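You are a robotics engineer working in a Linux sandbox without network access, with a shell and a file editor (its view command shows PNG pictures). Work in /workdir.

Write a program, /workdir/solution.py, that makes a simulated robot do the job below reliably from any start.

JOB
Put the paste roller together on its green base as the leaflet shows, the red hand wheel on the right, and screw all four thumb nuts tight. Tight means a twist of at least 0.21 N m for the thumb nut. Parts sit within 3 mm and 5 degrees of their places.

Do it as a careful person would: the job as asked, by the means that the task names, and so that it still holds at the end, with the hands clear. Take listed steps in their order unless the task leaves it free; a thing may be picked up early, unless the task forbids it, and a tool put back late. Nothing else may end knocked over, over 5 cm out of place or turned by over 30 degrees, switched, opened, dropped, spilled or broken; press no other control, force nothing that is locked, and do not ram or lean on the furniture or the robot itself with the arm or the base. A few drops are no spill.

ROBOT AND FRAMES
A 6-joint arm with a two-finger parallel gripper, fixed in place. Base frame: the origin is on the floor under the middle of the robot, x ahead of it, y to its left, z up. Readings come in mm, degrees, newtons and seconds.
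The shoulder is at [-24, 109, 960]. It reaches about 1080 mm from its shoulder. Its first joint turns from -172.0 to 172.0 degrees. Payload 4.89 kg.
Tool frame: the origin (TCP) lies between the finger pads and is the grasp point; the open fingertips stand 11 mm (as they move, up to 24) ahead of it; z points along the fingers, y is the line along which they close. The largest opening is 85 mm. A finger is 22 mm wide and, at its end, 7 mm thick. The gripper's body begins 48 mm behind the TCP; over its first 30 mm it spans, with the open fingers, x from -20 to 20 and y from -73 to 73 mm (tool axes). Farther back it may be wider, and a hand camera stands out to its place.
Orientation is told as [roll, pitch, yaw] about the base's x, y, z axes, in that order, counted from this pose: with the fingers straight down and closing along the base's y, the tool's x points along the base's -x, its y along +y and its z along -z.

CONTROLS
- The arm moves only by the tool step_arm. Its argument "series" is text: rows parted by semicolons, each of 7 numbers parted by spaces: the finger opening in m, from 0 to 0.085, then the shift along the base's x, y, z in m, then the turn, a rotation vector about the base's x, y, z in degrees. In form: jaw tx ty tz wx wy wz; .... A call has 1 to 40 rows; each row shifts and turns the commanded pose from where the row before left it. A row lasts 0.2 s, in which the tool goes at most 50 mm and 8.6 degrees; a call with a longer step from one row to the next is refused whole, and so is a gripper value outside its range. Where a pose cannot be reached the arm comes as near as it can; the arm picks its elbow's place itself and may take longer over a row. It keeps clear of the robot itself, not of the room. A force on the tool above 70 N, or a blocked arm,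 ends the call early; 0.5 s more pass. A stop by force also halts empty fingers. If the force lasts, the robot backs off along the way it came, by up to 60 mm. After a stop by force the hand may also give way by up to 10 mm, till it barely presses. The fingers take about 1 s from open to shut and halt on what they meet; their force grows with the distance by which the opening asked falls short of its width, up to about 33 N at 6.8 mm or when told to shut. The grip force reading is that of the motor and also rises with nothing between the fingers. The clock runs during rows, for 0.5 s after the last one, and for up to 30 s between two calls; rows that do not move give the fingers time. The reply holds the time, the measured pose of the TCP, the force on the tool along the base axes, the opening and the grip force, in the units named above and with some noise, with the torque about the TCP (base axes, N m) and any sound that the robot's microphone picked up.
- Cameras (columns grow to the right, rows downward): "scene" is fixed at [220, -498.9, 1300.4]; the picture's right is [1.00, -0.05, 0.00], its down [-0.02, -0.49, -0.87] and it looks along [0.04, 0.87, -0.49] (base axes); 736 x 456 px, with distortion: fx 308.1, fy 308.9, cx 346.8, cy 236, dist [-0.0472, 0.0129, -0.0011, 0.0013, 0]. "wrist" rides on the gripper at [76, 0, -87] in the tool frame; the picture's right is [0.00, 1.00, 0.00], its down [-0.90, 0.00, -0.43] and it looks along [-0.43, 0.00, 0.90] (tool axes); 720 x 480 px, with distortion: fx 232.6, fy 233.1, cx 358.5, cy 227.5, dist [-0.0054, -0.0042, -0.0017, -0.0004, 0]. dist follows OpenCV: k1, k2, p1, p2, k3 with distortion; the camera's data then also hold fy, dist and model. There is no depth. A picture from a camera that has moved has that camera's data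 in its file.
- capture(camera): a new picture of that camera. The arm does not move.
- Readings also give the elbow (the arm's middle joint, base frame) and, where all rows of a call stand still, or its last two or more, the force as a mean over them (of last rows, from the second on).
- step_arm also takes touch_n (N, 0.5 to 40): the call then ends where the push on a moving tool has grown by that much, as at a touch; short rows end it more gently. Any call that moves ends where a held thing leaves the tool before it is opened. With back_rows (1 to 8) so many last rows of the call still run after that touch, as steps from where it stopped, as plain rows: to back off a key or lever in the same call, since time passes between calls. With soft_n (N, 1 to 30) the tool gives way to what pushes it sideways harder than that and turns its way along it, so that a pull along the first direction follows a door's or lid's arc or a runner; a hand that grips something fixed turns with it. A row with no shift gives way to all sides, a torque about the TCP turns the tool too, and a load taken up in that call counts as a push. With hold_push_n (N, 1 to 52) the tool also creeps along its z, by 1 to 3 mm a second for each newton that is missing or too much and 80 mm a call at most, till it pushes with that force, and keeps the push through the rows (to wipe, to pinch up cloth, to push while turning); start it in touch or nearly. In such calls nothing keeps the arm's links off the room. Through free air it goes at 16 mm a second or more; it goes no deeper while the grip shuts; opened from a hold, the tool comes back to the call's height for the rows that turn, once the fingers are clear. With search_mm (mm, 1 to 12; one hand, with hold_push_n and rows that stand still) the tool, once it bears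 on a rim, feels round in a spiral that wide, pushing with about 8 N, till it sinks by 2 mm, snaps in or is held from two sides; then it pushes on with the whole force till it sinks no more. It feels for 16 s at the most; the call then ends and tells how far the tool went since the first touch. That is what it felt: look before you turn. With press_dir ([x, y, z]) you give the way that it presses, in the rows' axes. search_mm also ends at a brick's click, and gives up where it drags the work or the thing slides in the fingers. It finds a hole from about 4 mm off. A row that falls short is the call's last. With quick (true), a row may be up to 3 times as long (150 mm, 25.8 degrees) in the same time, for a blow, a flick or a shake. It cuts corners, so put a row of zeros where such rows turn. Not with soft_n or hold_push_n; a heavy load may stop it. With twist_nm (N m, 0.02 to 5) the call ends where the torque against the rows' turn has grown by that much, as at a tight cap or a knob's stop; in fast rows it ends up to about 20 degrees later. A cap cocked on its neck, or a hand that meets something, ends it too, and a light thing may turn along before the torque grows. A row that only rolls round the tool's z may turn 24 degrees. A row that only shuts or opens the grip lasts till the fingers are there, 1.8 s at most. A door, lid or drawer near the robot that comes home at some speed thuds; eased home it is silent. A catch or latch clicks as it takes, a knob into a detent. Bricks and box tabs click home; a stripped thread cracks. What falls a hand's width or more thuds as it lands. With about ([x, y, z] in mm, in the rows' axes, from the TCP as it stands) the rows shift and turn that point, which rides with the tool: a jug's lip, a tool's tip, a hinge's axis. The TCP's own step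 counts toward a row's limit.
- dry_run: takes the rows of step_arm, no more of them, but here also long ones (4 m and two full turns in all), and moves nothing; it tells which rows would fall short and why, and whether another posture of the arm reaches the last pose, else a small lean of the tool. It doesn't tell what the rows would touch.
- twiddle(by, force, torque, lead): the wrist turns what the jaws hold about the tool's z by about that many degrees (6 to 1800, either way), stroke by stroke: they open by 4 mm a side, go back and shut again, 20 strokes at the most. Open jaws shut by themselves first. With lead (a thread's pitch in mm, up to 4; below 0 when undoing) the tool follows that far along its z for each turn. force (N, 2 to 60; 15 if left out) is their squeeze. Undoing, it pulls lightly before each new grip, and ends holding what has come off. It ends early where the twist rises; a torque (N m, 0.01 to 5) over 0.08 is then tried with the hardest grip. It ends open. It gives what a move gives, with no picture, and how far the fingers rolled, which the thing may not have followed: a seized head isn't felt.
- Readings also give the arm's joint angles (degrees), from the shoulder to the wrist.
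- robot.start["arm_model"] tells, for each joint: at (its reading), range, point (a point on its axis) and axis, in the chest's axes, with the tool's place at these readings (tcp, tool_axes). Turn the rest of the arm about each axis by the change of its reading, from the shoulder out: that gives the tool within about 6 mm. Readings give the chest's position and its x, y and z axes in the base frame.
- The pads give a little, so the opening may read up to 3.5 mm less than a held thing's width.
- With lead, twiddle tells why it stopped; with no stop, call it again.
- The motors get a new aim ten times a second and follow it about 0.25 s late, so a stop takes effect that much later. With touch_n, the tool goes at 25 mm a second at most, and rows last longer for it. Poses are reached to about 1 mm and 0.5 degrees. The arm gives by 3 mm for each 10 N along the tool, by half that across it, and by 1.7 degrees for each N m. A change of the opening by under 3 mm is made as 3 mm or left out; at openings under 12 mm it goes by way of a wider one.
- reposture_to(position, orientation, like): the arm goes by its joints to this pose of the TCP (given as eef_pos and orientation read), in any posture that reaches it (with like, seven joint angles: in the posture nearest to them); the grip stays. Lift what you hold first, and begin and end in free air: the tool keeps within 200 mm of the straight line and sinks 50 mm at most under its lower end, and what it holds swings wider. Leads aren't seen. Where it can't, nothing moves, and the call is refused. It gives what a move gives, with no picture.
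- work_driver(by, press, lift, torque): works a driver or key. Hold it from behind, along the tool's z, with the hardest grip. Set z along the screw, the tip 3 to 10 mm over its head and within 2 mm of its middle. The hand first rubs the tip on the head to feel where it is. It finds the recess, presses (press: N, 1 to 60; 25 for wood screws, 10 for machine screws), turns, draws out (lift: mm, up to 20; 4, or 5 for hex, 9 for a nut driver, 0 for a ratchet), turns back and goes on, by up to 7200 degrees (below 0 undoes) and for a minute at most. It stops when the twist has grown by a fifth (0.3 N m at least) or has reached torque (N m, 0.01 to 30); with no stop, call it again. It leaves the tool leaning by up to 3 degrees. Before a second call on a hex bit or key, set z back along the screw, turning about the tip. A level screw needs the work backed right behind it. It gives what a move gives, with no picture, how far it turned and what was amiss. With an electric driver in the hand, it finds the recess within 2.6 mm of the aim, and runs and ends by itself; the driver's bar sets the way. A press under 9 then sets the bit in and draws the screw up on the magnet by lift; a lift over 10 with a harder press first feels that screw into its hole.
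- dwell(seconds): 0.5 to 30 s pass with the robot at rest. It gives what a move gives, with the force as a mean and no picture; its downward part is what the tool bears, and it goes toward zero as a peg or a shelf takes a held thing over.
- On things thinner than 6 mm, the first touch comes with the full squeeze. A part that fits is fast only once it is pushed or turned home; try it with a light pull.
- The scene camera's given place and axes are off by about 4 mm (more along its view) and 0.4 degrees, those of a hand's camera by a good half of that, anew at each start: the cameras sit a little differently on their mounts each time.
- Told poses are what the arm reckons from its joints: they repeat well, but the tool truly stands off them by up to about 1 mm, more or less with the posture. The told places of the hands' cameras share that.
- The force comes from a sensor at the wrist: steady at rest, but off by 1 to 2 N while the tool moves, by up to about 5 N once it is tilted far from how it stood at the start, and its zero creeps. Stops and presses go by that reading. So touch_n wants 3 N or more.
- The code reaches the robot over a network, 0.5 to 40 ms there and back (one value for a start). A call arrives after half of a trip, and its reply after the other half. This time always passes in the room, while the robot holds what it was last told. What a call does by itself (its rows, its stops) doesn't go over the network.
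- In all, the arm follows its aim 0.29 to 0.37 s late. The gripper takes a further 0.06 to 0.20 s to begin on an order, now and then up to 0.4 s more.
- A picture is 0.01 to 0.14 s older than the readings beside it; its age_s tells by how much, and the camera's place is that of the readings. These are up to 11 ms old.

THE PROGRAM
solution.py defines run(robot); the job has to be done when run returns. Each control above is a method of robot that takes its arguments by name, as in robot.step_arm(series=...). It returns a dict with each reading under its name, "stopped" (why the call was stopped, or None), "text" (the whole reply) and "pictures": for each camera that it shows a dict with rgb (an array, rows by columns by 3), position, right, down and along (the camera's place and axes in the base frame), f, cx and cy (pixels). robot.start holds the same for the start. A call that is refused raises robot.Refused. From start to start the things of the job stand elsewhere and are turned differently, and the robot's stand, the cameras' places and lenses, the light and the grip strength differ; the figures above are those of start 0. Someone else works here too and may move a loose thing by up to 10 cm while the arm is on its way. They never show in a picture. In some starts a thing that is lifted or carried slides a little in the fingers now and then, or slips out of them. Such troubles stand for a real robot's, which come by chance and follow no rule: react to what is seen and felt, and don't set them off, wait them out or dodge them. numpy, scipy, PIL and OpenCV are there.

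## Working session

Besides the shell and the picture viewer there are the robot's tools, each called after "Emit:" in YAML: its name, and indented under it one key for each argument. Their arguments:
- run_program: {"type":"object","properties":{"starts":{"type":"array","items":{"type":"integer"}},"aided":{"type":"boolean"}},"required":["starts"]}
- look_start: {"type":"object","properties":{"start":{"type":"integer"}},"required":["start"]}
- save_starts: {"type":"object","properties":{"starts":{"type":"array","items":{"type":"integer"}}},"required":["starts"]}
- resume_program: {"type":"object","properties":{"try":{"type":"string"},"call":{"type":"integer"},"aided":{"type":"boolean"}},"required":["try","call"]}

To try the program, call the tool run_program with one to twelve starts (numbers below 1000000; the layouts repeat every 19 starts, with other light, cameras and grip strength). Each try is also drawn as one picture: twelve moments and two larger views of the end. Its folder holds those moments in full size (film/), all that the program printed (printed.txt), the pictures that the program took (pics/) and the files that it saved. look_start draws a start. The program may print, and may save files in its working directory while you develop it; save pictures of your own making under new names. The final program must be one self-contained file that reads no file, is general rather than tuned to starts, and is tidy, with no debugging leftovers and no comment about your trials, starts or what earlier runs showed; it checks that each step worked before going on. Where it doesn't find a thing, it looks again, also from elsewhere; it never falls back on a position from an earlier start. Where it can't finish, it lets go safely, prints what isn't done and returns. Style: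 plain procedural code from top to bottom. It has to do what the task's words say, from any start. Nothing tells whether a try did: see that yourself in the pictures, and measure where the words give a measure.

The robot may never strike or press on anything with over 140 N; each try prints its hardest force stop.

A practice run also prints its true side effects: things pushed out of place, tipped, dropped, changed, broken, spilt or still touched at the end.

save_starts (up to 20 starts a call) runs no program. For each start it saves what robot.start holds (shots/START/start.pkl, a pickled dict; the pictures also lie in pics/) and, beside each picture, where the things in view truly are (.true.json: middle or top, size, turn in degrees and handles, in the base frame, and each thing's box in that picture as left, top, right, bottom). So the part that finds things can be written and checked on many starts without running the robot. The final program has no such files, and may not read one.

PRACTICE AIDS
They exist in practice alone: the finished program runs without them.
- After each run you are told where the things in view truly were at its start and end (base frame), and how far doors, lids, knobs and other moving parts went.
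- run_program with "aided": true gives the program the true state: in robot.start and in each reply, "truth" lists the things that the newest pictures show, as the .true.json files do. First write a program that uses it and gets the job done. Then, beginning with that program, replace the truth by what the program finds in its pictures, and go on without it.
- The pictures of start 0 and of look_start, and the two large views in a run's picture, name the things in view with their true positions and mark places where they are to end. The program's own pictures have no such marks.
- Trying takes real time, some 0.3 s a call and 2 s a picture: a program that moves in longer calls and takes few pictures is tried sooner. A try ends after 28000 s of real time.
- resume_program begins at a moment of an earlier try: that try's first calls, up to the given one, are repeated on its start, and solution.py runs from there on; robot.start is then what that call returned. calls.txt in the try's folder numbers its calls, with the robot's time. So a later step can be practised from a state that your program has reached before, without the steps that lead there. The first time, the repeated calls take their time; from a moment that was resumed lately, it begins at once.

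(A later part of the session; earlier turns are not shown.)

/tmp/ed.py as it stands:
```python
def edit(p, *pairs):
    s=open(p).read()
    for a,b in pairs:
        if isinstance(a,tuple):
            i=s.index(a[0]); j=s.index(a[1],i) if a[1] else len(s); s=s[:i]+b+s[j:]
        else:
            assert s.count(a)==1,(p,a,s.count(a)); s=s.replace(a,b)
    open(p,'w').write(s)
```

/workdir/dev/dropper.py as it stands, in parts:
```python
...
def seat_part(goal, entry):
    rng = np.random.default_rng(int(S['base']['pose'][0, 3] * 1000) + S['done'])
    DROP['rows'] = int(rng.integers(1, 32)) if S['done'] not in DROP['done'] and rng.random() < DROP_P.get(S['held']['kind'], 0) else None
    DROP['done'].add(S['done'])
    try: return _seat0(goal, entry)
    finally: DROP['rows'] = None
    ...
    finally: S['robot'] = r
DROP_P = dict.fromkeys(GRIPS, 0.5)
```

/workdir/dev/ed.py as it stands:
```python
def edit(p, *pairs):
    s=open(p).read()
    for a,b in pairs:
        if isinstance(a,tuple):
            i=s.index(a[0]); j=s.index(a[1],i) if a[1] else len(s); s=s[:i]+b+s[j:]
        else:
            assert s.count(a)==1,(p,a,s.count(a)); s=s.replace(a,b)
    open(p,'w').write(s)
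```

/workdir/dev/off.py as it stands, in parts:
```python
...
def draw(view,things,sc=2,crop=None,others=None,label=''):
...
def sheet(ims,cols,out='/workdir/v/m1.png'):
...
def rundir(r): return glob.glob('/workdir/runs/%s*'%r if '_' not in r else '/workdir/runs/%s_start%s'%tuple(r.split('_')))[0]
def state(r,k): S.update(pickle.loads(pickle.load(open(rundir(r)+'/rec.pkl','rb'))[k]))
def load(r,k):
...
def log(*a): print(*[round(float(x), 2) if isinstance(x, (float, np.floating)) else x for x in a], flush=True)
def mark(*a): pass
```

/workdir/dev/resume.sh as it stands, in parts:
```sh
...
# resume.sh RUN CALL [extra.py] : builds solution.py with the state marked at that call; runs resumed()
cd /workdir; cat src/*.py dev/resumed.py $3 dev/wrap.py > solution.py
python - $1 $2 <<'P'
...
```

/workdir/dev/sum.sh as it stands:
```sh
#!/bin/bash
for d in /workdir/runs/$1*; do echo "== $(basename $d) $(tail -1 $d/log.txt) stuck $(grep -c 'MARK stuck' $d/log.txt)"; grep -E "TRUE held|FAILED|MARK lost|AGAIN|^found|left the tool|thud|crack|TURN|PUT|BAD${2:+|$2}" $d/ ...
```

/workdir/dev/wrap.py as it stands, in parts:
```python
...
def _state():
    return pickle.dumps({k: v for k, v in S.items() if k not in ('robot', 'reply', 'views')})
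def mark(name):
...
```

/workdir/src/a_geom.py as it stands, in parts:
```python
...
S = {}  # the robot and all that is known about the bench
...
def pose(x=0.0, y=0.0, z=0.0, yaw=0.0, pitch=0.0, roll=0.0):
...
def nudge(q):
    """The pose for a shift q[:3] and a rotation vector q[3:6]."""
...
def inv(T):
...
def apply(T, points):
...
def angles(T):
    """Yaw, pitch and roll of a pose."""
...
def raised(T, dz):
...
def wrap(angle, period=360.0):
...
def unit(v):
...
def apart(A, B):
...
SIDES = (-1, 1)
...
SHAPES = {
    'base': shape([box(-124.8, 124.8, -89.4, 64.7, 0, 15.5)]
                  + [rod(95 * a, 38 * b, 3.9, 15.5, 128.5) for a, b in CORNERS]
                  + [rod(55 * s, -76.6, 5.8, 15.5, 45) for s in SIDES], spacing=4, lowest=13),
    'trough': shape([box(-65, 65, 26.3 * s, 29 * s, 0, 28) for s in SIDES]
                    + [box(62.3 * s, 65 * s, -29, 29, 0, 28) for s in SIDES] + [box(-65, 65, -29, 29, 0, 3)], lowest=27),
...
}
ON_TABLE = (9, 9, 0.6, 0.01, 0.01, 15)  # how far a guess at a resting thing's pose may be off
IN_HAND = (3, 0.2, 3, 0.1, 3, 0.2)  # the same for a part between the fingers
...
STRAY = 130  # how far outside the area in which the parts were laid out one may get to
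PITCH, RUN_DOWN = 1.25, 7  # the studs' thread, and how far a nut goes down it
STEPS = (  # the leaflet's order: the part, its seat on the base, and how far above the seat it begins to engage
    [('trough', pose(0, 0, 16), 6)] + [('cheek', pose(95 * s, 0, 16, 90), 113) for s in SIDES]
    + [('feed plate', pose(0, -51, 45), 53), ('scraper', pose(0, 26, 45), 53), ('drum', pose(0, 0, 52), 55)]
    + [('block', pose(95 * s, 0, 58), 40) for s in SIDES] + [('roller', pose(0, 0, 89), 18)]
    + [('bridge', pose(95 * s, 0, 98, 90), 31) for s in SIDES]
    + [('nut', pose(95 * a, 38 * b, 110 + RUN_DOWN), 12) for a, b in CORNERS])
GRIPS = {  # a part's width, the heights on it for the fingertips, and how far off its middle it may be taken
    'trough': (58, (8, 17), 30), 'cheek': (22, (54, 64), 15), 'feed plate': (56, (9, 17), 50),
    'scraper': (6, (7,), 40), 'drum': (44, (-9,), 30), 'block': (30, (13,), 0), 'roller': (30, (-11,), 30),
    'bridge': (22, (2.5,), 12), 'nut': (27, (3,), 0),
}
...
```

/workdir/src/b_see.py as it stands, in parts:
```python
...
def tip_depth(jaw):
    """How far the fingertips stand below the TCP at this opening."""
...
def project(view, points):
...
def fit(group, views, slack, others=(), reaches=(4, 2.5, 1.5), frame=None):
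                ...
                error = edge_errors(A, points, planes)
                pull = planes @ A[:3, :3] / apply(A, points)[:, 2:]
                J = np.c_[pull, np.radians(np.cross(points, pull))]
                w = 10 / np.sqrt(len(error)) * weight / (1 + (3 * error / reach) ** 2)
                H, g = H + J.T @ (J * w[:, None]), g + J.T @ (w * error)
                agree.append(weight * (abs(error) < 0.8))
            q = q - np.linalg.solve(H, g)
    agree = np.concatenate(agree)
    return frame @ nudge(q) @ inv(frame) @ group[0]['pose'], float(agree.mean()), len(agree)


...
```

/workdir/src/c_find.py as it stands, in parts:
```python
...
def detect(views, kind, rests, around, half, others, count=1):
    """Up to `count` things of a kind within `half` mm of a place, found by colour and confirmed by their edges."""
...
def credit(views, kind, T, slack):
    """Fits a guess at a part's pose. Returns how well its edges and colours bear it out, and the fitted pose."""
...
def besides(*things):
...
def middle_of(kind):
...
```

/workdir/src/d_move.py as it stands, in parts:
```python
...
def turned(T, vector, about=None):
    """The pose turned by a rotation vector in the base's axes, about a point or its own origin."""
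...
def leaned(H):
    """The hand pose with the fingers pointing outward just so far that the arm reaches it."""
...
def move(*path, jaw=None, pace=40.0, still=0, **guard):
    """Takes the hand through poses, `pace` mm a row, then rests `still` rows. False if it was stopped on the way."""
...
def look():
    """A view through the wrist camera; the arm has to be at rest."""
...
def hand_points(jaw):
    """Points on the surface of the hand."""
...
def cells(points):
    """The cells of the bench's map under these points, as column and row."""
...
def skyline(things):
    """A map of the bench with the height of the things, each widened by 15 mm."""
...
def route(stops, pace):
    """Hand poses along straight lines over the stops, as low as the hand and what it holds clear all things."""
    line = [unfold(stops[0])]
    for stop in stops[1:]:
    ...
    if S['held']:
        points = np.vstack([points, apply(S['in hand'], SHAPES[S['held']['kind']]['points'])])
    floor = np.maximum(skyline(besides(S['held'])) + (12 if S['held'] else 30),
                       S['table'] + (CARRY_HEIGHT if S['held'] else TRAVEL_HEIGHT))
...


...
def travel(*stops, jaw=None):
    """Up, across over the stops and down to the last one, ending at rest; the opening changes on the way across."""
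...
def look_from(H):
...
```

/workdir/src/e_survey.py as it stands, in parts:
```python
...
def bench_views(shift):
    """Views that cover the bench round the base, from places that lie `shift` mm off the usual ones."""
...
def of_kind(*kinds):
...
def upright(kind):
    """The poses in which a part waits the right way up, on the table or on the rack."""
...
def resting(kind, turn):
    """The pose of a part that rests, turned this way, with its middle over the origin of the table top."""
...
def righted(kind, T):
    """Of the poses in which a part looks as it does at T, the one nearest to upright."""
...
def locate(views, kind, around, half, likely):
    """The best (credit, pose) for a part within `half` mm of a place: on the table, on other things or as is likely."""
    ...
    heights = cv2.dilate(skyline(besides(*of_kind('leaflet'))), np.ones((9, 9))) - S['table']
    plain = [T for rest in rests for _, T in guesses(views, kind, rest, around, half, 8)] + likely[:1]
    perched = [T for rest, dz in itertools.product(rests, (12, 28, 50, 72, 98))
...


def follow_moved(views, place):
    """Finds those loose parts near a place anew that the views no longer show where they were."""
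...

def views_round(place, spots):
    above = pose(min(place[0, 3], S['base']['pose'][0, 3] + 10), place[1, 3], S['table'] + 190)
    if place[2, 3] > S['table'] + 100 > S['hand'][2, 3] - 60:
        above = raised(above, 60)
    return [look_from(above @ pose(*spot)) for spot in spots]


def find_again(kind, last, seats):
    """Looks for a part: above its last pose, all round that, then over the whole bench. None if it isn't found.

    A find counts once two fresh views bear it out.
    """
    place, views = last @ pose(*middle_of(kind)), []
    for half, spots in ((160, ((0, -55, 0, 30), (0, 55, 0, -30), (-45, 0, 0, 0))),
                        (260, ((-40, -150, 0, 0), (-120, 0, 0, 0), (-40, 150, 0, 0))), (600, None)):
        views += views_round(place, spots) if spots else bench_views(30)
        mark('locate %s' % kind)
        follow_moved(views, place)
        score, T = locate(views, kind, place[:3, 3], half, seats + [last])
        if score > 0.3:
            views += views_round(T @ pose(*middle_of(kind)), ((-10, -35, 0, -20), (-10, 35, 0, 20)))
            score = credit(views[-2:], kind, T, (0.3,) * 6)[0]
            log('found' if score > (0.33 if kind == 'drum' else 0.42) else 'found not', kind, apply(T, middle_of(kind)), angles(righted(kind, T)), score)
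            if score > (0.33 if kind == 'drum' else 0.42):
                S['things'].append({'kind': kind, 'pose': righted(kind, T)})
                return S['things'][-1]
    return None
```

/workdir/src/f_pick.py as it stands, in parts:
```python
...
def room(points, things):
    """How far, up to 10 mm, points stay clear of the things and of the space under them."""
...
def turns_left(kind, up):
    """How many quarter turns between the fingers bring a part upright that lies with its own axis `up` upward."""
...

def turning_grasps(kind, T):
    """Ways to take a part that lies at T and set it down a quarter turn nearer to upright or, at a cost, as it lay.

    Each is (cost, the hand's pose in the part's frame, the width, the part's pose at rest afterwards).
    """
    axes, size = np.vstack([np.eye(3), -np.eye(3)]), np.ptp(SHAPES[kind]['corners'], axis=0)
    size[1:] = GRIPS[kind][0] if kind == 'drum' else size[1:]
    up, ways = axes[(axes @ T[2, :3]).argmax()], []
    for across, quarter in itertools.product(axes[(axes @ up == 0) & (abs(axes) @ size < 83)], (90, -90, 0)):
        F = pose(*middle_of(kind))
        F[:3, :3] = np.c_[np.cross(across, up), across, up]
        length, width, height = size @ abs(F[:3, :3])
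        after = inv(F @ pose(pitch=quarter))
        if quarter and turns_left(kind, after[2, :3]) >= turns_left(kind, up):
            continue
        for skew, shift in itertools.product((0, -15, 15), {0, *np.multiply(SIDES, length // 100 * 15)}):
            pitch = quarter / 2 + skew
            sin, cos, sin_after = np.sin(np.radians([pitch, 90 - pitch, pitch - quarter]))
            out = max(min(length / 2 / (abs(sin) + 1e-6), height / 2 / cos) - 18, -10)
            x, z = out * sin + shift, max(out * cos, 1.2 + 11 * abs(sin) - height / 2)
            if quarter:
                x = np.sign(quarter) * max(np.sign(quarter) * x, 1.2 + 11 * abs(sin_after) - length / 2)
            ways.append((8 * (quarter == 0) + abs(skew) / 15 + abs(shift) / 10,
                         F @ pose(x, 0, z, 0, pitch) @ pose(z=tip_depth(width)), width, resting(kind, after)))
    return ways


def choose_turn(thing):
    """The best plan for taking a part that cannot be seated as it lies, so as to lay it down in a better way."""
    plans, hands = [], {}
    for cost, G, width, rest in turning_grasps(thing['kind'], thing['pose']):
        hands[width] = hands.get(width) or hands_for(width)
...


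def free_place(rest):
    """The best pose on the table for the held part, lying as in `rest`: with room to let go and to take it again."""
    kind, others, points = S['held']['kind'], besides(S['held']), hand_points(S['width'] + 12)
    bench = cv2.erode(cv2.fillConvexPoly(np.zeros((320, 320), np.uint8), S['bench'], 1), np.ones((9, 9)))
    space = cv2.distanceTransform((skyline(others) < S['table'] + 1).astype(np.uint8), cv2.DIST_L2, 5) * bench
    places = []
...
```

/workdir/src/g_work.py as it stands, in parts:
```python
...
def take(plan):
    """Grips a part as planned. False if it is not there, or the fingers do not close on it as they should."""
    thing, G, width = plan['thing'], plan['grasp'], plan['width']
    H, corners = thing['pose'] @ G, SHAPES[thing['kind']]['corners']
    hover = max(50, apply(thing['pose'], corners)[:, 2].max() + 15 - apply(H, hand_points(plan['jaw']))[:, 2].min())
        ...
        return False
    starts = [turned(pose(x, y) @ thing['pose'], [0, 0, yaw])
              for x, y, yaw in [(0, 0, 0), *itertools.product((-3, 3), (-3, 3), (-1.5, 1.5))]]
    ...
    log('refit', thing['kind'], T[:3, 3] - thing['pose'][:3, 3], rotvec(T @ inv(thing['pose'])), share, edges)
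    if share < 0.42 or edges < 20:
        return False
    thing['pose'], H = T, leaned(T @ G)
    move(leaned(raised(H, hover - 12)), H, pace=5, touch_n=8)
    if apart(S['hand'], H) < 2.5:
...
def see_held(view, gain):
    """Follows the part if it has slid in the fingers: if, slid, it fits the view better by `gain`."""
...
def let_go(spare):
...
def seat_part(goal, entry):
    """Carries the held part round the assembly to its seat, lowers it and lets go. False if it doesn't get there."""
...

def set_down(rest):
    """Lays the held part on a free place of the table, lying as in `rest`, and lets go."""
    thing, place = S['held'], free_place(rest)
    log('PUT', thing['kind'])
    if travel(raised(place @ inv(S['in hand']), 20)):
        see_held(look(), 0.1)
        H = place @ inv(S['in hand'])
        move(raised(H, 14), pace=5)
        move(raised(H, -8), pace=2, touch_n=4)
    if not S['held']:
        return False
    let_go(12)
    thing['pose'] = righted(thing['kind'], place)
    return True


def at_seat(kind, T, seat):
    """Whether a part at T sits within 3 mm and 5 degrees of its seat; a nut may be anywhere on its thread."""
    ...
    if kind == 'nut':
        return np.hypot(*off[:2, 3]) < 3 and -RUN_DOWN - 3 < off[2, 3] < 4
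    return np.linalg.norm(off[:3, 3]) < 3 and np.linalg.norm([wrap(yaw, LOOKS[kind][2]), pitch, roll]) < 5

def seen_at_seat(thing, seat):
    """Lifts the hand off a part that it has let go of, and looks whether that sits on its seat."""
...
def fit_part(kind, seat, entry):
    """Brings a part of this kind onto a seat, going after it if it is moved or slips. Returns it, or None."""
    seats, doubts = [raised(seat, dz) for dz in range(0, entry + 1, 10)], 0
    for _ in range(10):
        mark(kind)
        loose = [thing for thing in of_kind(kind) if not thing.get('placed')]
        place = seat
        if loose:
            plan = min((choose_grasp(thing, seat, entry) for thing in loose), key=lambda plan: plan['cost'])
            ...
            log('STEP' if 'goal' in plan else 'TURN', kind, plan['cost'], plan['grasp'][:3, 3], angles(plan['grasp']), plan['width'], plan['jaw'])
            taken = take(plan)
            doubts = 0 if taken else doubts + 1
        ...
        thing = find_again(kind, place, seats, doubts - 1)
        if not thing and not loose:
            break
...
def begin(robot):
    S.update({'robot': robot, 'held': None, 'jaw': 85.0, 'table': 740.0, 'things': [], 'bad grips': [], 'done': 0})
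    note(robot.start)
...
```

```bash
cd /workdir && PYTHONPATH=dev python - <<'P'
from ed import edit
edit('src/e_survey.py',
 (("def views_round(",None),'''def views_round(place, spots):
    """Views from spots round a place, from above the height at which the lost part was last known."""
    height = max(S['table'] + 190, skyline(S['lost']).max() + 45)
    above = pose(min(place[0, 3], S['base']['pose'][0, 3] + 10), place[1, 3], height)
    return [look_from(above @ pose(*spot)) for spot in spots]


def find_again(kind, last, seat, entry):
    """Looks for a part: above its last pose, all round that, then over the whole bench. None if it isn't found.

    A find counts once two fresh views bear it out.
    """
    place, views, S['lost'] = last @ pose(*middle_of(kind)), [], [{'kind': kind, 'pose': last}]
    for half, spots in ((160, ((0, -55, 0, 30), (0, 55, 0, -30), (-45, 0, 0, 0))),
                        (260, ((-40, -150, 0, 0), (-120, 0, 0, 0), (-40, 150, 0, 0))), (600, None)):
        views += views_round(place, spots) if spots else bench_views(30)
        mark('locate %s' % kind)
        follow_moved(views, place)
        score, T = locate(views, kind, place[:3, 3], half, [last] + [raised(seat, dz) for dz in range(0, entry + 1, 10)])
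        if score > 0.3:
            views += views_round(T @ pose(*middle_of(kind)), ((-10, -35, 0, -20), (-10, 35, 0, 20)))
            score = credit(views[-2:], kind, T, (0.3,) * 6)[0]
            log('found' if score > 0.4 else 'found not', kind, apply(T, middle_of(kind)), angles(righted(kind, T)), score)
            if score > 0.4:
                S['things'], S['lost'] = S['things'] + [{'kind': kind, 'pose': righted(kind, T)}], []
                return S['things'][-1]
    return None
'''),
 ("likely[:1]","likely[:2]"))
edit('src/d_move.py',("skyline(besides(S['held']))","skyline(besides(S['held']) + S['lost'])"))
edit('src/f_pick.py',
 (("def turning_grasps(","def choose_turn("),'''def turning_grasps(kind, T):
    """Ways to take a part that lies at T and to lay it down nearer to upright or, at a cost, as it lay.

    It gets a quarter turn about the closing line or, if it stands on edge, is tipped sideways so far that it falls flat.
    Each way is (cost, the hand's pose in the part's frame, the width, the pose in which the part is let go).
    """
    axes, size = np.vstack([np.eye(3), -np.eye(3)]), np.ptp(SHAPES[kind]['corners'], axis=0)
    size[1:] = GRIPS[kind][0] if kind == 'drum' else size[1:]
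    up, ways = axes[(axes @ T[2, :3]).argmax()], []
    for across, (quarter, tip) in itertools.product(axes[(axes @ up == 0) & (abs(axes) @ size < 83)],
                                                    ((0, 45), (0, -45), (90, 0), (-90, 0), (0, 0))):
        F = pose(*middle_of(kind))
        F[:3, :3] = np.c_[np.cross(across, up), across, up]
        length, width, height = size @ abs(F[:3, :3])
        after = inv(F @ pose(pitch=quarter, roll=tip))
        left = turns_left(kind, after[2, :3])
        if ((quarter or tip) and left >= turns_left(kind, up)) or (tip and not 1.5 * width < height < 60):
            continue
        for skew, shift in itertools.product((0, -15, 15), {0, *np.multiply(SIDES, length // 100 * 15)}):
            pitch = quarter / 2 + skew
            sin, cos, sin_after = np.sin(np.radians([pitch, 90 - pitch, pitch - quarter]))
            out = max(min(length / 2 / (abs(sin) + 1e-6), height / 2 / cos) - 18, -10)
            x, z = out * sin + shift, max(out * cos, 1.2 + 11 * abs(sin) + abs(tip) / 4.5 - height / 2)
            if quarter:
                x = np.sign(quarter) * max(np.sign(quarter) * x, 1.2 + 11 * abs(sin_after) - length / 2)
            ways.append((8 * (quarter == tip) + 4 * left + abs(skew) / 15 + abs(shift) / 10,
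                         F @ pose(x, 0, z, 0, pitch) @ pose(z=tip_depth(width)), width, resting(kind, after)))
    return ways


'''),
 ("""    bench = cv2.erode(cv2.fillConvexPoly(np.zeros((320, 320), np.uint8), S['bench'], 1), np.ones((9, 9)))
""",""),
 ("cv2.DIST_L2, 5) * bench","cv2.DIST_L2, 5) * (S['bench'] > 20)"))
edit('src/g_work.py',
 (("    H, corners = thing['pose'] @ G","    starts = [turned(pose(x, y)"),'''    H, corners, points = thing['pose'] @ G, SHAPES[thing['kind']]['corners'], hand_points(plan['jaw'])
    top = apply(thing['pose'], corners)[:, 2].max()
    way_in = pose(*30 * unit([0, 0, 1] - H[2, 1] * H[:3, 1]))  # upward, between the faces to be gripped
    hover = max(20, top + 15 - apply(way_in @ H, points)[:, 2].min())
    while hover < 200 and room(apply(leaned(raised(way_in @ H, hover)), points), besides(thing)) < 5:
        hover += 10
    if not travel(raised(way_in @ H, hover), jaw=plan['jaw']):
        return False
'''),
 ("move(leaned(raised(H, hover - 12)), H, pace=5, touch_n=8)","move(leaned(raised(way_in @ H, hover - 12)), leaned(way_in @ H), H, pace=5, touch_n=8)"),
 (("def set_down(","def at_seat("),'''def set_down(rest):
    """Lays the held part on a free place of the table, turned as in `rest`, lets go and draws the fingers back."""
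    place = free_place(rest)
    log('PUT', S['held']['kind'])
    if travel(raised(place @ inv(S['in hand']), 20)):
        see_held(look(), 0.1)
        H = place @ inv(S['in hand'])
        move(leaned(raised(H, 14)), pace=5)
        move(raised(S['aim'], -22), pace=2, touch_n=4)
    if S['held']:
        let_go(12)
        move(S['aim'] @ pose(z=30), pace=5)


'''),
 ("return np.hypot(*off[:2, 3]) < 3 and -RUN_DOWN - 3 < off[2, 3] < 4","return np.hypot(*off[:2, 3]) < 3 and -RUN_DOWN - 3 < off[2, 3] < 4 and off[2, 2] > 0.95"),
 ("    seats, doubts = [raised(seat, dz) for dz in range(0, entry + 1, 10)], 0\n",""),
 ("        place = seat\n","        last = seat\n"),
 (("            taken = take(plan)","        if not thing and not loose"),'''            if take(plan) and 'goal' in plan and seat_part(plan['goal'], entry) and seen_at_seat(thing, seat):
                return thing
            if S['held']:
                set_down(plan.get('rest', resting(kind, pose())))
            S['things'], last = besides(thing), thing['pose']
        log('AGAIN', kind)
        thing = find_again(kind, last, seat, entry)
'''),
 ("""    S.update({'robot': robot, 'held': None, 'jaw': 85.0, 'table': 740.0, 'things': [], 'bad grips': [], 'done': 0})""",
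  """    S.update({'robot': robot, 'held': None, 'jaw': 85.0, 'table': 740.0, 'bench': np.zeros((320, 320)),
              'things': [], 'lost': [], 'bad grips': [], 'done': 0})"""))
edit('dev/wrap.py',("if k not in ('robot', 'reply', 'views')})","if k not in ('robot', 'reply', 'views', 'bench')} | {'bench': S['bench'].astype(np.int16)})"))
P
cat >> dev/off.py <<'E'
def mkbench(things):
    outline = cv2.convexHull(cells(np.array([t['pose'][:3, 3] for t in things if t['kind'] not in ('leaflet','carton','rack')])))
    S['bench'] = np.array([[5 * cv2.pointPolygonTest(outline, (x, y), True) for x in range(320)] for y in range(320)])
    S['bench'][skyline(of_kind('leaflet')) > S['table'] + 80] = -2 * STRAY
E
cat > dev/t19.py <<'E'
"""replays the first-stage locate calls of old runs"""
from off import *
import re
jobs=[]
for d in sorted(glob.glob('/workdir/runs/020*')+glob.glob('/workdir/runs/019_start35')):
    r=os.path.basename(d).replace('start','');pic=0;first=False;n=0
    for l in open(d+'/log.txt'):
        if '.pic' in l: pic=int(l.split()[-1])
        if l.startswith('AGAIN'): first=True
        if l.startswith('MARK locate') and first:
            first=False;n+=1
            if (r,n) not in (('020_7',2),('020_7',3),('020_7',4)) and not (r=='020_14' and n>1): jobs.append((r,pic,l[12:l.index(' call')]))
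for r,pic,kind in jobs[int(sys.argv[1])::2]:
    state(r,11);mkbench(S['things']);B=S['bench']
    V=[load(r,k) for k in range(pic-2,pic+1)];S['bench']=B
    place=V[-1]['hand']@pose(45,0,-150);k,seat,entry=STEPS[S['done']];seat=S['base']['pose']@seat
    import off;off.log=lambda *a:a[0]!='locate' and print(*a)
    follow_moved(V,place)
    s,T=locate(V,kind,place[:3,3],160,[seat,seat]+[raised(seat,dz) for dz in range(10,entry+1,10)])
    c=apply(T,middle_of(kind));tr=[(np.linalg.norm(c-t['centre']),t['tilt']) for t in S['truth'] if kind in t['name'] and 'base' not in t['name']]
    print(r,pic,kind,round(s,2),round(credit(V[:2],kind,T,(0.3,)*6)[0],2),'tilt',round(np.degrees(np.arccos(T[2,2].clip(-1,1)))),'true',np.round(min(tr,default=(-1,-1))),flush=True)
E
cd dev; export OMP_NUM_THREADS=1; time (python t19.py 0 > /tmp/a0 2>&1 & python t19.py 1 >/tmp/a1 2>&1; wait; sort -V /tmp/a0 /tmp/a1)
```

```text
019_35 55 bridge 0.83 0.83 tilt 0 true [1. 0.]
019_35 76 nut 0.57 0.58 tilt 93 true [ 1. 90.]
020_0 55 bridge 0.61 0.53 tilt 0 true [  1. 180.]
020_0 59 bridge 0.59 0.7 tilt 62 true [143. 180.]
020_0 63 bridge 0.67 0.65 tilt 5 true [  1. 180.]
020_0 75 nut 0.72 0.68 tilt 0 true [1. 0.]
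020_0 88 nut 0.77 0.73 tilt 0 true [1. 0.]
020_0 98 nut 0.66 0.66 tilt 0 true [1. 0.]
020_2 15 trough 0.88 0.84 tilt 7 true [1. 7.]
020_2 32 feed plate 0.82 0.74 tilt 15 true [ 2. 14.]
020_2 61 bridge 0.85 0.84 tilt 0 true [1. 0.]
020_2 86 nut 0.79 0.74 tilt 0 true [1. 0.]
020_3 14 trough 0.73 0.77 tilt 0 true [1. 0.]
020_3 28 cheek 0.77 0.79 tilt 0 true [1. 0.]
020_3 37 feed plate 0.82 0.78 tilt 39 true [ 1. 39.]
020_3 41 feed plate 0.85 0.82 tilt 44 true [ 0. 44.]
020_3 58 block 0.64 0.61 tilt 90 true [ 0. 90.]
020_3 75 roller 0.65 0.64 tilt 0 true [1. 0.]
020_3 80 bridge 0.87 0.83 tilt 0 true [340.   0.]
020_3 89 bridge 0.84 0.79 tilt 0 true [  0. 180.]
020_3 107 nut 0.77 0.71 tilt 0 true [0. 0.]
020_3 112 nut 0.77 0.77 tilt 180 true [46.  0.]
020_3 117 nut 0.78 0.76 tilt 180 true [  1. 180.]
020_3 124 nut 0.39 0.37 tilt 58 true [87.  0.]
020_3 130 nut 0.44 0.41 tilt 84 true [113. 180.]
020_3 133 nut 0.54 0.5 tilt 177 true [  1. 180.]
020_3 139 nut 0.39 0.39 tilt 85 true [116. 180.]
020_3 151 nut 0.3 0.25 tilt 21 true [  9. 180.]
020_4 23 cheek 0.8 0.78 tilt 90 true [ 1. 90.]
020_4 42 scraper 0.86 0.83 tilt 11 true [2. 0.]
020_4 51 drum 0.44 0.45 tilt 0 true [ 1. 99.]
020_4 56 drum 0.51 0.48 tilt 38 true [  1. 109.]
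020_4 65 block 0.58 0.52 tilt 0 true [1. 0.]
020_4 77 roller 0.54 0.55 tilt 0 true [ 1. 36.]
020_4 85 roller 0.21 0.23 tilt 8 true [343.  61.]
020_4 103 bridge 0.78 0.68 tilt 15 true [  1. 165.]
020_4 119 nut 0.75 0.73 tilt 0 true [0. 0.]
020_4 127 nut 0.78 0.75 tilt 0 true [1. 0.]
020_4 137 nut 0.68 0.68 tilt 0 true [1. 0.]
020_7 27 feed plate 0.74 0.76 tilt 90 true [ 1. 90.]
020_7 57 feed plate 0.78 0.77 tilt 90 true [ 1. 90.]
020_14 23 cheek 0.83 0.82 tilt 81 true [ 1. 81.]
BAD moved bridge 0.2415562868118286 [ 897.9  -105.17  739.7 ] [ 902.12 -136.24  739.02]
BAD moved nut 0.13039948046207428 [595.93 231.56 739.59] [571.71 236.73 739.72]
BAD moved nut 0.17153123021125793 [595.93 231.56 739.59] [572.04 236.87 739.35]
BAD moved nut 0.28705617785453796 [585.89 165.46 739.56] [569.66 164.58 739.15]
BAD moved roller 0.2070753574371338 [682.66 380.77 772.64] [682.66 380.77 772.64]
BAD moved roller 0.21201741695404053 [682.66 380.77 772.64] [682.66 380.77 772.64]
real	4m49.872s
user	9m5.776s
sys	0m0.363s
```

```bash
cd /workdir/dev; cat > t18.py <<'P'
from off import *
ims=[]
for r,k in (('020_4',49),('020_4',51),('020_4',52),('020_4',60)):
    v=load(r,k);state(r,max(k+1,53) if k>52 else 52)
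    n=of_kind('drum')[0];h=np.array([130,120])
    c=project(v,apply(n['pose'],[0,0,0]));c=np.clip(v['size']-1-c,h,v['size']-h)
    ims.append(draw({**v,'rgb':v['rgb']*0.8},[n],2.2,(*(c-h),*(c+h)),label=str(k)))
sheet(ims,2)
P
python t18.py; grep -h "^refit drum\|^seated? drum" ../runs/0{19,20}*/log.txt | awk '{printf "%s ", ($1=="refit")?$(NF-1):"s"$NF}'; echo; for k in trough cheek feed scraper block roller bridge nut; do echo $k $(grep -h "^refit $k" ../runs/0{19,20}*/log.txt | awk '{print $(NF-1)}' | sort -n | head -6) / $(grep -h "^seated? $k" ../runs/0{19,20}*/log.txt | awk '{print $NF}' | sort -n | head -4); done
```

```text
0.72 s0.6 0.78 s0.67 0.7 s0.79 0.63 s0.71 0.67 s0.65 0.64 s0.61 0.72 s0.75 0.72 s0.52 0.72 s0.76 0.64 s0.72 0.65 0.62 0.7 s0.59 
trough 0.05 0.81 0.82 0.83 0.83 0.83 / 0.76 0.81 0.88 0.89
cheek 0.74 0.78 0.79 0.79 0.8 0.8 / 0.79 0.83 0.83 0.83
feed 0.23 0.41 0.49 0.92 0.93 0.93 / 0.98 0.98 0.99 0.99
scraper 0.8 0.88 0.89 0.9 0.9 0.92 / 0.95 0.97 0.98 0.99
block 0.84 0.86 0.86 0.87 0.88 0.89 / 0.74 0.76 0.8 0.8
roller 0.18 0.72 0.76 0.77 0.78 0.78 / 0.66 0.67 0.69 0.7
bridge 0.39 0.43 0.84 0.88 0.9 0.91 / 0.82 0.85 0.88 0.88
nut 0.21 0.24 0.67 0.77 0.79 0.91 / 0.43 0.69 0.72 0.75
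```

View /workdir/v/m1.png

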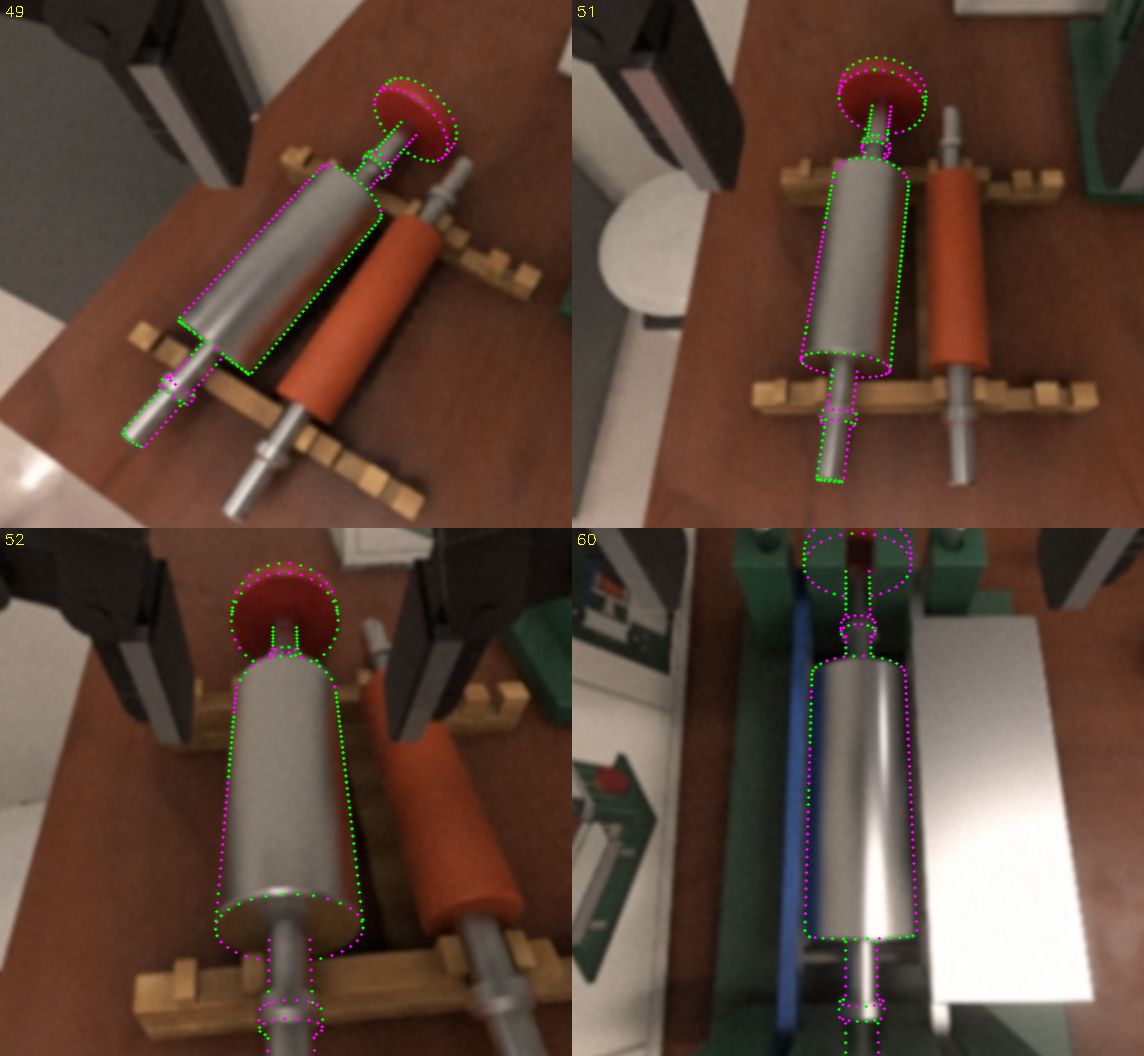

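```bash
cd /workdir && PYTHONPATH=dev python - <<'P'
from ed import edit
edit('src/a_geom.py',("ON_TABLE = (","MIRRORING = {'drum': 0.8}  # the share of its edges that such a part shows at best\nON_TABLE = ("))
edit('src/b_see.py',("""    return frame @ nudge(q) @ inv(frame) @ group[0]['pose'], float(agree.mean()), len(agree)""",
"""    return frame @ nudge(q) @ inv(frame) @ group[0]['pose'], agree.mean() / MIRRORING.get(group[0]['kind'], 1), len(agree)"""))
edit('src/g_work.py',("if share < 0.42 or edges < 20:","if share < 0.5 or edges < 20:"))
edit('dev/dropper.py',("DROP_P = dict.fromkeys(GRIPS, 0.5)","DROP_P = {**dict.fromkeys(GRIPS, 0.35), 'scraper': 1, 'nut': 0.7, 'drum': 0.6, 'roller': 0.6}"),("rng.integers(1, 32)","rng.integers(3, 20)"))
edit('dev/off.py',("def state(r,k): S.update(","def state(r,k): S.setdefault('bench',np.zeros((320,320)));S.setdefault('lost',[]);S.update("))
P
dev/build.sh "dev/noscrew.py dev/dropper.py"; cd dev; cat > t18.py <<'P'
from off import *
for r in ('019_19','019_25','019_35','018_11'):
    V=[load(r,k) for k in range(11)];state(r,11);old=of_kind('leaflet')[0];S['things']=besides(old)
    f=detect(V,'leaflet',[pose()],S['base']['pose'][:3,3]+[100,0,0],200,S['things'])
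    print(r,[(t['score'],(inv(S['base']['pose'])@t['pose'])[:3,3],apart(t['pose'],old['pose'])) for t in f])
    for kind in ('nut','roller','drum'):
        old=of_kind(kind);S['things']=besides(*old,*of_kind('rack'));f=detect(V,kind,upright(kind),S['base']['pose'][:3,3],450,S['things'],len(old)+1)
        print(kind,[(round(float(t['score']),2),round(float(min(apart(t['pose'],o['pose']) for o in old)),1)) for t in f]);S['things']+=old
P
python t18.py
```

```text
1318 solution.pyTraceback (most recent call last):
  File "/workdir/dev/t18.py", line 4, in <module>
    f=detect(V,'leaflet',[pose()],S['base']['pose'][:3,3]+[100,0,0],200,S['things'])
  File "SRC", line 441, in detect
  File "SRC", line 405, in guesses
  File "SRC", line 631, in on_map
IndexError: index 96 is out of bounds for axis 0 with size 7
```

```bash
cd /workdir/dev; sed -i "s/state(r,11);old=/state(r,11);S['bench']=np.zeros((320,320));old=/" t18.py; python t18.py
```

```text
019_19 [(np.float32(0.58394533), array([-8.78, 96.31,  2.73]), np.float64(1.215864924047937))]
nut [(0.94, 0.0), (0.92, 0.0), (0.9, 0.1), (0.75, 0.0)]
roller [(0.48, 0.2)]
drum [(0.53, 0.4)]
019_25 [(np.float32(0.57482857), array([-20.79, 101.74,   2.79]), np.float64(1.0889476510487206))]
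nut [(0.91, 0.0), (0.91, 0.0), (0.89, 0.0), (0.86, 0.0), (0.28, 547.6)]
roller [(0.58, 0.3)]
drum [(0.6, 0.4)]
019_35 [(np.float32(0.59107757), array([ 21.69, 120.76,   1.26]), np.float64(0.8240686292624623))]
nut [(0.95, 0.0), (0.95, 0.0), (0.95, 0.1), (0.94, 0.1)]
roller [(0.5, 0.0)]
drum [(0.61, 0.1)]
018_11 [(np.float32(0.57884806), array([59.72, 90.15,  0.13]), np.float64(0.09963542812444333))]
nut [(0.91, 0.0), (0.88, 0.0), (0.84, 0.0), (0.83, 0.0), (0.31, 540.5)]
roller [(0.55, 0.6)]
drum [(0.63, 0.6)]
```

Emit:
run_program:
  starts: [33,8,9,12,13,15]
  aided: true

```text
start 33: the program ran to its end; ended at 649 s after 249 calls; force stops 0; side effects: none; picture: runs/021_start33/film.png
truly, at the start (base frame, mm): paste roller base middle [862.0, 159.0, 804.0], turned -94.0 degrees; side cheek middle [905.0, -47.0, 781.0], turned -91.0 degrees; bearing block middle [687.0, -129.0, 753.0], turned -55.0 degrees; bridge middle [772.0, -30.0, 746.0], turned 108.0 degrees; side cheek middle [1011.0, -156.0, 781.0], turned 166.0 degrees; bearing block middle [637.0, -40.0, 753.0], turned -120.0 degrees; bridge middle [898.0, -106.0, 746.0], turned -108.0 degrees; paste trough middle [725.0, 212.0, 754.0], turned -90.0 degrees; feed plate middle [803.0, -215.0, 753.0], turned -11.0 degrees; paste drum middle [857.0, 452.0, 772.0], turned -1.0 degrees; rubber roller middle [847.0, 376.0, 772.0], turned -1.0 degrees; scraper middle [847.0, 322.0, 762.0], turned -1.0 degrees; thumb nut middle [655.0, 311.0, 747.0], turned -108.0 degrees; thumb nut middle [647.0, 160.0, 747.0], turned 28.0 degrees; thumb nut middle [718.0, 98.0, 747.0], turned -145.0 degrees; thumb nut middle [798.0, -117.0, 747.0], turned -16.0 degrees
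truly, at the end (base frame, mm): paste roller base middle [862.0, 159.0, 804.0], turned -94.0 degrees; side cheek middle [905.0, -47.0, 781.0], turned -91.0 degrees; bearing block middle [687.0, -129.0, 753.0], turned -55.0 degrees; bridge middle [772.0, -30.0, 746.0], turned 108.0 degrees; side cheek middle [1011.0, -156.0, 781.0], turned 166.0 degrees; bearing block middle [637.0, -40.0, 753.0], turned -120.0 degrees; bridge middle [898.0, -106.0, 746.0], turned -108.0 degrees; paste trough middle [719.0, 170.0, 805.0], turned 0.0 degrees; feed plate middle [803.0, -215.0, 753.0], turned -11.0 degrees; paste drum middle [857.0, 452.0, 772.0], turned -1.0 degrees; rubber roller middle [847.0, 376.0, 772.0], turned -1.0 degrees; scraper middle [847.0, 322.0, 762.0], turned -1.0 degrees; thumb nut middle [655.0, 311.0, 747.0], turned -108.0 degrees; thumb nut middle [647.0, 160.0, 747.0], turned 28.0 degrees; thumb nut middle [718.0, 98.0, 747.0], turned -145.0 degrees; thumb nut middle [798.0, -117.0, 747.0], turned -16.0 degrees
Not done: trough, cheek, cheek, feed plate, scraper, drum, block, block, roller, bridge, bridge, nut, nut, nut, nut

start 8: the program ran to its end; ended at 804 s after 274 calls; force stops 0; side effects: none; picture: runs/021_start8/film.png
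truly, at the start (base frame, mm): paste roller base middle [878.0, 117.0, 804.0], turned -96.0 degrees; side cheek middle [899.0, -53.0, 781.0], turned -91.0 degrees; bearing block middle [644.0, 287.0, 753.0], turned 85.0 degrees; bridge middle [748.0, -84.0, 746.0], turned -78.0 degrees; side cheek middle [989.0, -152.0, 781.0], turned -45.0 degrees; bearing block middle [664.0, -8.0, 753.0], turned -105.0 degrees; bridge middle [833.0, -133.0, 746.0], turned -90.0 degrees; paste trough middle [727.0, 188.0, 754.0], turned -94.0 degrees; feed plate middle [778.0, -241.0, 753.0], turned -161.0 degrees; paste drum middle [859.0, 439.0, 772.0], turned -4.0 degrees; rubber roller middle [845.0, 364.0, 772.0], turned -4.0 degrees; scraper middle [841.0, 310.0, 762.0], turned -4.0 degrees; thumb nut middle [676.0, 346.0, 747.0], turned -170.0 degrees; thumb nut middle [650.0, 181.0, 747.0], turned 11.0 degrees; thumb nut middle [711.0, -26.0, 747.0], turned 95.0 degrees; thumb nut middle [643.0, 95.0, 747.0], turned -154.0 degrees
truly, at the end (base frame, mm): paste roller base middle [878.0, 117.0, 804.0], turned -96.0 degrees; side cheek middle [881.0, 21.0, 797.0], turned -96.0 degrees; bearing block middle [644.0, 287.0, 753.0], turned 85.0 degrees; bridge middle [748.0, -84.0, 746.0], turned -78.0 degrees; side cheek middle [901.0, 210.0, 797.0], turned -96.0 degrees; bearing block middle [664.0, -8.0, 753.0], turned -105.0 degrees; bridge middle [833.0, -133.0, 746.0], turned -90.0 degrees; paste trough middle [891.0, 116.0, 770.0], turned -96.0 degrees; feed plate middle [841.0, 122.0, 798.0], turned -96.0 degrees; paste drum middle [859.0, 439.0, 772.0], turned -4.0 degrees; rubber roller middle [845.0, 364.0, 772.0], turned -4.0 degrees; scraper middle [771.0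, 127.0, 752.0], turned 84.0 degrees; thumb nut middle [676.0, 346.0, 747.0], turned -170.0 degrees; thumb nut middle [650.0, 181.0, 747.0], turned 11.0 degrees; thumb nut middle [711.0, -26.0, 747.0], turned 95.0 degrees; thumb nut middle [643.0, 95.0, 747.0], turned -154.0 degrees
Not done: scraper, drum, block, block, roller, bridge, bridge, nut, nut, nut, nut

start 9: the program ran to its end; ended at 1612 s after 698 calls; force stops 0; side effects: none; picture: runs/021_start9/film.png
truly, at the start (base frame, mm): paste roller base middle [830.0, 54.0, 804.0], turned -87.0 degrees; side cheek middle [887.0, -169.0, 781.0], turned -153.0 degrees; bearing block middle [646.0, -75.0, 753.0], turned -145.0 degrees; bridge middle [644.0, -215.0, 746.0], turned 3.0 degrees; side cheek middle [561.0, -156.0, 781.0], turned -1.0 degrees; bearing block middle [566.0, 270.0, 753.0], turned 76.0 degrees; bridge middle [789.0, -164.0, 746.0], turned -24.0 degrees; paste trough middle [675.0, 94.0, 754.0], turned -95.0 degrees; feed plate middle [795.0, -281.0, 753.0], turned 2.0 degrees; paste drum middle [789.0, 356.0, 772.0], turned 9.0 degrees; rubber roller middle [792.0, 280.0, 772.0], turned 9.0 degrees; scraper middle [801.0, 227.0, 762.0], turned 9.0 degrees; thumb nut middle [647.0, 236.0, 747.0], turned -85.0 degrees; thumb nut middle [576.0, 152.0, 747.0], turned -39.0 degrees; thumb nut middle [699.0, -14.0, 747.0], turned 167.0 degrees; thumb nut middle [557.0, 41.0, 747.0], turned 19.0 degrees
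truly, at the end (base frame, mm): paste roller base middle [830.0, 54.0, 804.0], turned -87.0 degrees; side cheek middle [838.0, 150.0, 797.0], turned -88.0 degrees; bearing block middle [838.0, 150.0, 810.0], turned -88.0 degrees; bridge middle [847.0, -40.0, 844.0], turned 93.0 degrees; side cheek middle [847.0, -40.0, 797.0], turned 93.0 degrees; bearing block middle [846.0, -40.0, 810.0], turned -87.0 degrees; bridge middle [839.0, 150.0, 844.0], turned -88.0 degrees; paste trough middle [841.0, 55.0, 770.0], turned 93.0 degrees; feed plate middle [792.0, 51.0, 798.0], turned -88.0 degrees; paste drum middle [843.0, 47.0, 792.0], turned -88.0 degrees; rubber roller middle [842.0, 55.0, 829.0], turned -88.0 degrees; thumb nut middle [765.0, 193.0, 747.0], turned -97.0 degrees; thumb nut middle [808.0, -42.0, 865.0], turned -71.0 degrees; thumb nut middle [876.0, 151.0, 865.0], turned 110.0 degrees; thumb nut middle [800.0, 148.0, 865.0], turned 8.0 degrees; roller rest middle [774.0, 286.0, 757.0], turned 15.0 degrees
Not done: nut

start 12: the program ran to its end; ended at 739 s after 260 calls; force stops 0; side effects: none; picture: runs/021_start12/film.png
truly, at the start (base frame, mm): paste roller base middle [764.0, 242.0, 804.0], turned -95.0 degrees; side cheek middle [806.0, 45.0, 781.0], turned -101.0 degrees; bearing block middle [644.0, 39.0, 753.0], turned -11.0 degrees; bridge middle [707.0, -4.0, 746.0], turned 17.0 degrees; side cheek middle [846.0, -79.0, 781.0], turned 32.0 degrees; bearing block middle [635.0, 177.0, 753.0], turned 150.0 degrees; bridge middle [581.0, 29.0, 746.0], turned 6.0 degrees; paste trough middle [626.0, 296.0, 754.0], turned -95.0 degrees; feed plate middle [651.0, -134.0, 753.0], turned -161.0 degrees;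 paste drum middle [656.0, 575.0, 772.0], turned 3.0 degrees; rubber roller middle [652.0, 499.0, 772.0], turned 3.0 degrees; scraper middle [654.0, 445.0, 762.0], turned 3.0 degrees; thumb nut middle [550.0, 391.0, 747.0], turned -26.0 degrees; thumb nut middle [540.0, 266.0, 747.0], turned -89.0 degrees; thumb nut middle [556.0, 218.0, 747.0], turned -87.0 degrees; thumb nut middle [596.0, 113.0, 747.0], turned 93.0 degrees
truly, at the end (base frame, mm): paste roller base middle [764.0, 242.0, 804.0], turned -95.0 degrees; side cheek middle [785.0, 336.0, 797.0], turned -94.0 degrees; bearing block middle [644.0, 39.0, 753.0], turned -11.0 degrees; bridge middle [707.0, -4.0, 746.0], turned 17.0 degrees; side cheek middle [769.0, 146.0, 797.0], turned 85.0 degrees; bearing block middle [635.0, 177.0, 753.0], turned 150.0 degrees; bridge middle [581.0, 29.0, 746.0], turned 6.0 degrees; paste trough middle [777.0, 240.0, 770.0], turned -95.0 degrees; feed plate middle [726.0, 245.0, 798.0], turned -95.0 degrees; paste drum middle [656.0, 575.0, 772.0], turned 3.0 degrees; rubber roller middle [652.0, 499.0, 772.0], turned 3.0 degrees; scraper middle [672.0, 246.0, 743.0], turned 86.0 degrees; thumb nut middle [550.0, 391.0, 747.0], turned -26.0 degrees; thumb nut middle [540.0, 266.0, 747.0], turned -89.0 degrees; thumb nut middle [556.0, 218.0, 747.0], turned -87.0 degrees; thumb nut middle [596.0, 113.0, 747.0], turned 93.0 degrees
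Not done: scraper, drum, block, block, roller, bridge, bridge, nut, nut, nut, nut

start 13: the program ran to its end; ended at 1066 s after 459 calls; force stops 0; side effects: none; picture: runs/021_start13/film.png
truly, at the start (base frame, mm): paste roller base middle [828.0, 100.0, 804.0], turned -92.0 degrees; side cheek middle [841.0, -69.0, 781.0], turned -82.0 degrees; bearing block middle [589.0, 17.0, 753.0], turned -160.0 degrees; bridge middle [635.0, -109.0, 746.0], turned 107.0 degrees; side cheek middle [771.0, -135.0, 781.0], turned 65.0 degrees; bearing block middle [661.0, 11.0, 753.0], turned 94.0 degrees; bridge middle [712.0, -233.0, 746.0], turned -142.0 degrees; paste trough middle [691.0, 169.0, 754.0], turned -97.0 degrees; feed plate middle [937.0, -235.0, 753.0], turned -9.0 degrees; paste drum middle [773.0, 424.0, 772.0], turned 3.0 degrees; rubber roller middle [769.0, 348.0, 772.0], turned 3.0 degrees; scraper middle [772.0, 294.0, 762.0], turned 3.0 degrees; thumb nut middle [602.0, 338.0, 747.0], turned 118.0 degrees; thumb nut middle [602.0, 252.0, 747.0], turned -29.0 degrees; thumb nut middle [605.0, 140.0, 747.0], turned -137.0 degrees; thumb nut middle [593.0, -42.0, 747.0], turned 39.0 degrees
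truly, at the end (base frame, mm): paste roller base middle [828.0, 100.0, 804.0], turned -92.0 degrees; side cheek middle [838.0, 5.0, 797.0], turned -92.0 degrees; bearing block middle [838.0, 4.0, 810.0], turned -92.0 degrees; bridge middle [845.0, 195.0, 844.0], turned 88.0 degrees; side cheek middle [844.0, 195.0, 797.0], turned 88.0 degrees; bearing block middle [844.0, 196.0, 810.0], turned 88.0 degrees; bridge middle [837.0, 4.0, 844.0], turned 88.0 degrees; paste trough middle [841.0, 100.0, 770.0], turned -92.0 degrees; feed plate middle [790.0, 102.0, 798.0], turned -92.0 degrees; paste drum middle [841.0, 90.0, 792.0], turned -92.0 degrees; rubber roller middle [841.0, 100.0, 829.0], turned 88.0 degrees; scraper middle [867.0, 100.0, 797.0], turned 88.0 degrees; thumb nut middle [882.0, 194.0, 865.0], turned 140.0 degrees; thumb nut middle [839.0, 190.0, 863.0], turned -128.0 degrees; thumb nut middle [806.0, 196.0, 865.0], turned -111.0 degrees; thumb nut middle [799.0, 6.0, 865.0], turned 75.0 degrees
Not done: nut

start 15: the program ran to its end; ended at 832 s after 301 calls; force stops 0; side effects: none; picture: runs/021_start15/film.png
truly, at the start (base frame, mm): paste roller base middle [767.0, 40.0, 804.0], turned -90.0 degrees; side cheek middle [741.0, -189.0, 781.0], turned -90.0 degrees; bearing block middle [636.0, -18.0, 753.0], turned -117.0 degrees; bridge middle [676.0, -138.0, 746.0], turned -93.0 degrees; side cheek middle [652.0, -371.0, 781.0], turned 102.0 degrees; bearing block middle [654.0, -85.0, 753.0], turned 50.0 degrees; bridge middle [558.0, -264.0, 746.0], turned -70.0 degrees; paste trough middle [629.0, 100.0, 754.0], turned -90.0 degrees; feed plate middle [756.0, -282.0, 753.0], turned 6.0 degrees;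 paste drum middle [715.0, 330.0, 772.0], turned 3.0 degrees; rubber roller middle [711.0, 253.0, 772.0], turned 3.0 degrees; scraper middle [713.0, 200.0, 762.0], turned 3.0 degrees; thumb nut middle [559.0, 193.0, 747.0], turned 24.0 degrees; thumb nut middle [532.0, 60.0, 747.0], turned -30.0 degrees; thumb nut middle [574.0, -59.0, 747.0], turned 83.0 degrees; thumb nut middle [544.0, -4.0, 747.0], turned 43.0 degrees
truly, at the end (base frame, mm): paste roller base middle [768.0, 40.0, 804.0], turned -90.0 degrees; side cheek middle [780.0, -55.0, 797.0], turned -90.0 degrees; bearing block middle [642.0, -23.0, 753.0], turned -147.0 degrees; bridge middle [663.0, -121.0, 746.0], turned -62.0 degrees; side cheek middle [781.0, 135.0, 797.0], turned 90.0 degrees; bearing block middle [654.0, -85.0, 753.0], turned 50.0 degrees; bridge middle [558.0, -264.0, 746.0], turned -70.0 degrees; paste trough middle [780.0, 40.0, 770.0], turned 90.0 degrees; feed plate middle [729.0, 40.0, 798.0], turned -90.0 degrees; paste drum middle [715.0, 330.0, 772.0], turned 3.0 degrees; rubber roller middle [711.0, 253.0, 772.0], turned 3.0 degrees; scraper middle [669.0, 97.0, 743.0], turned 82.0 degrees; thumb nut middle [559.0, 193.0, 747.0], turned 24.0 degrees; thumb nut middle [532.0, 60.0, 747.0], turned -30.0 degrees; thumb nut middle [574.0, -59.0, 747.0], turned 83.0 degrees; thumb nut middle [544.0, -4.0, 747.0], turned 43.0 degrees
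Not done: scraper, drum, block, block, roller, bridge, bridge, nut, nut, nut, nut
```

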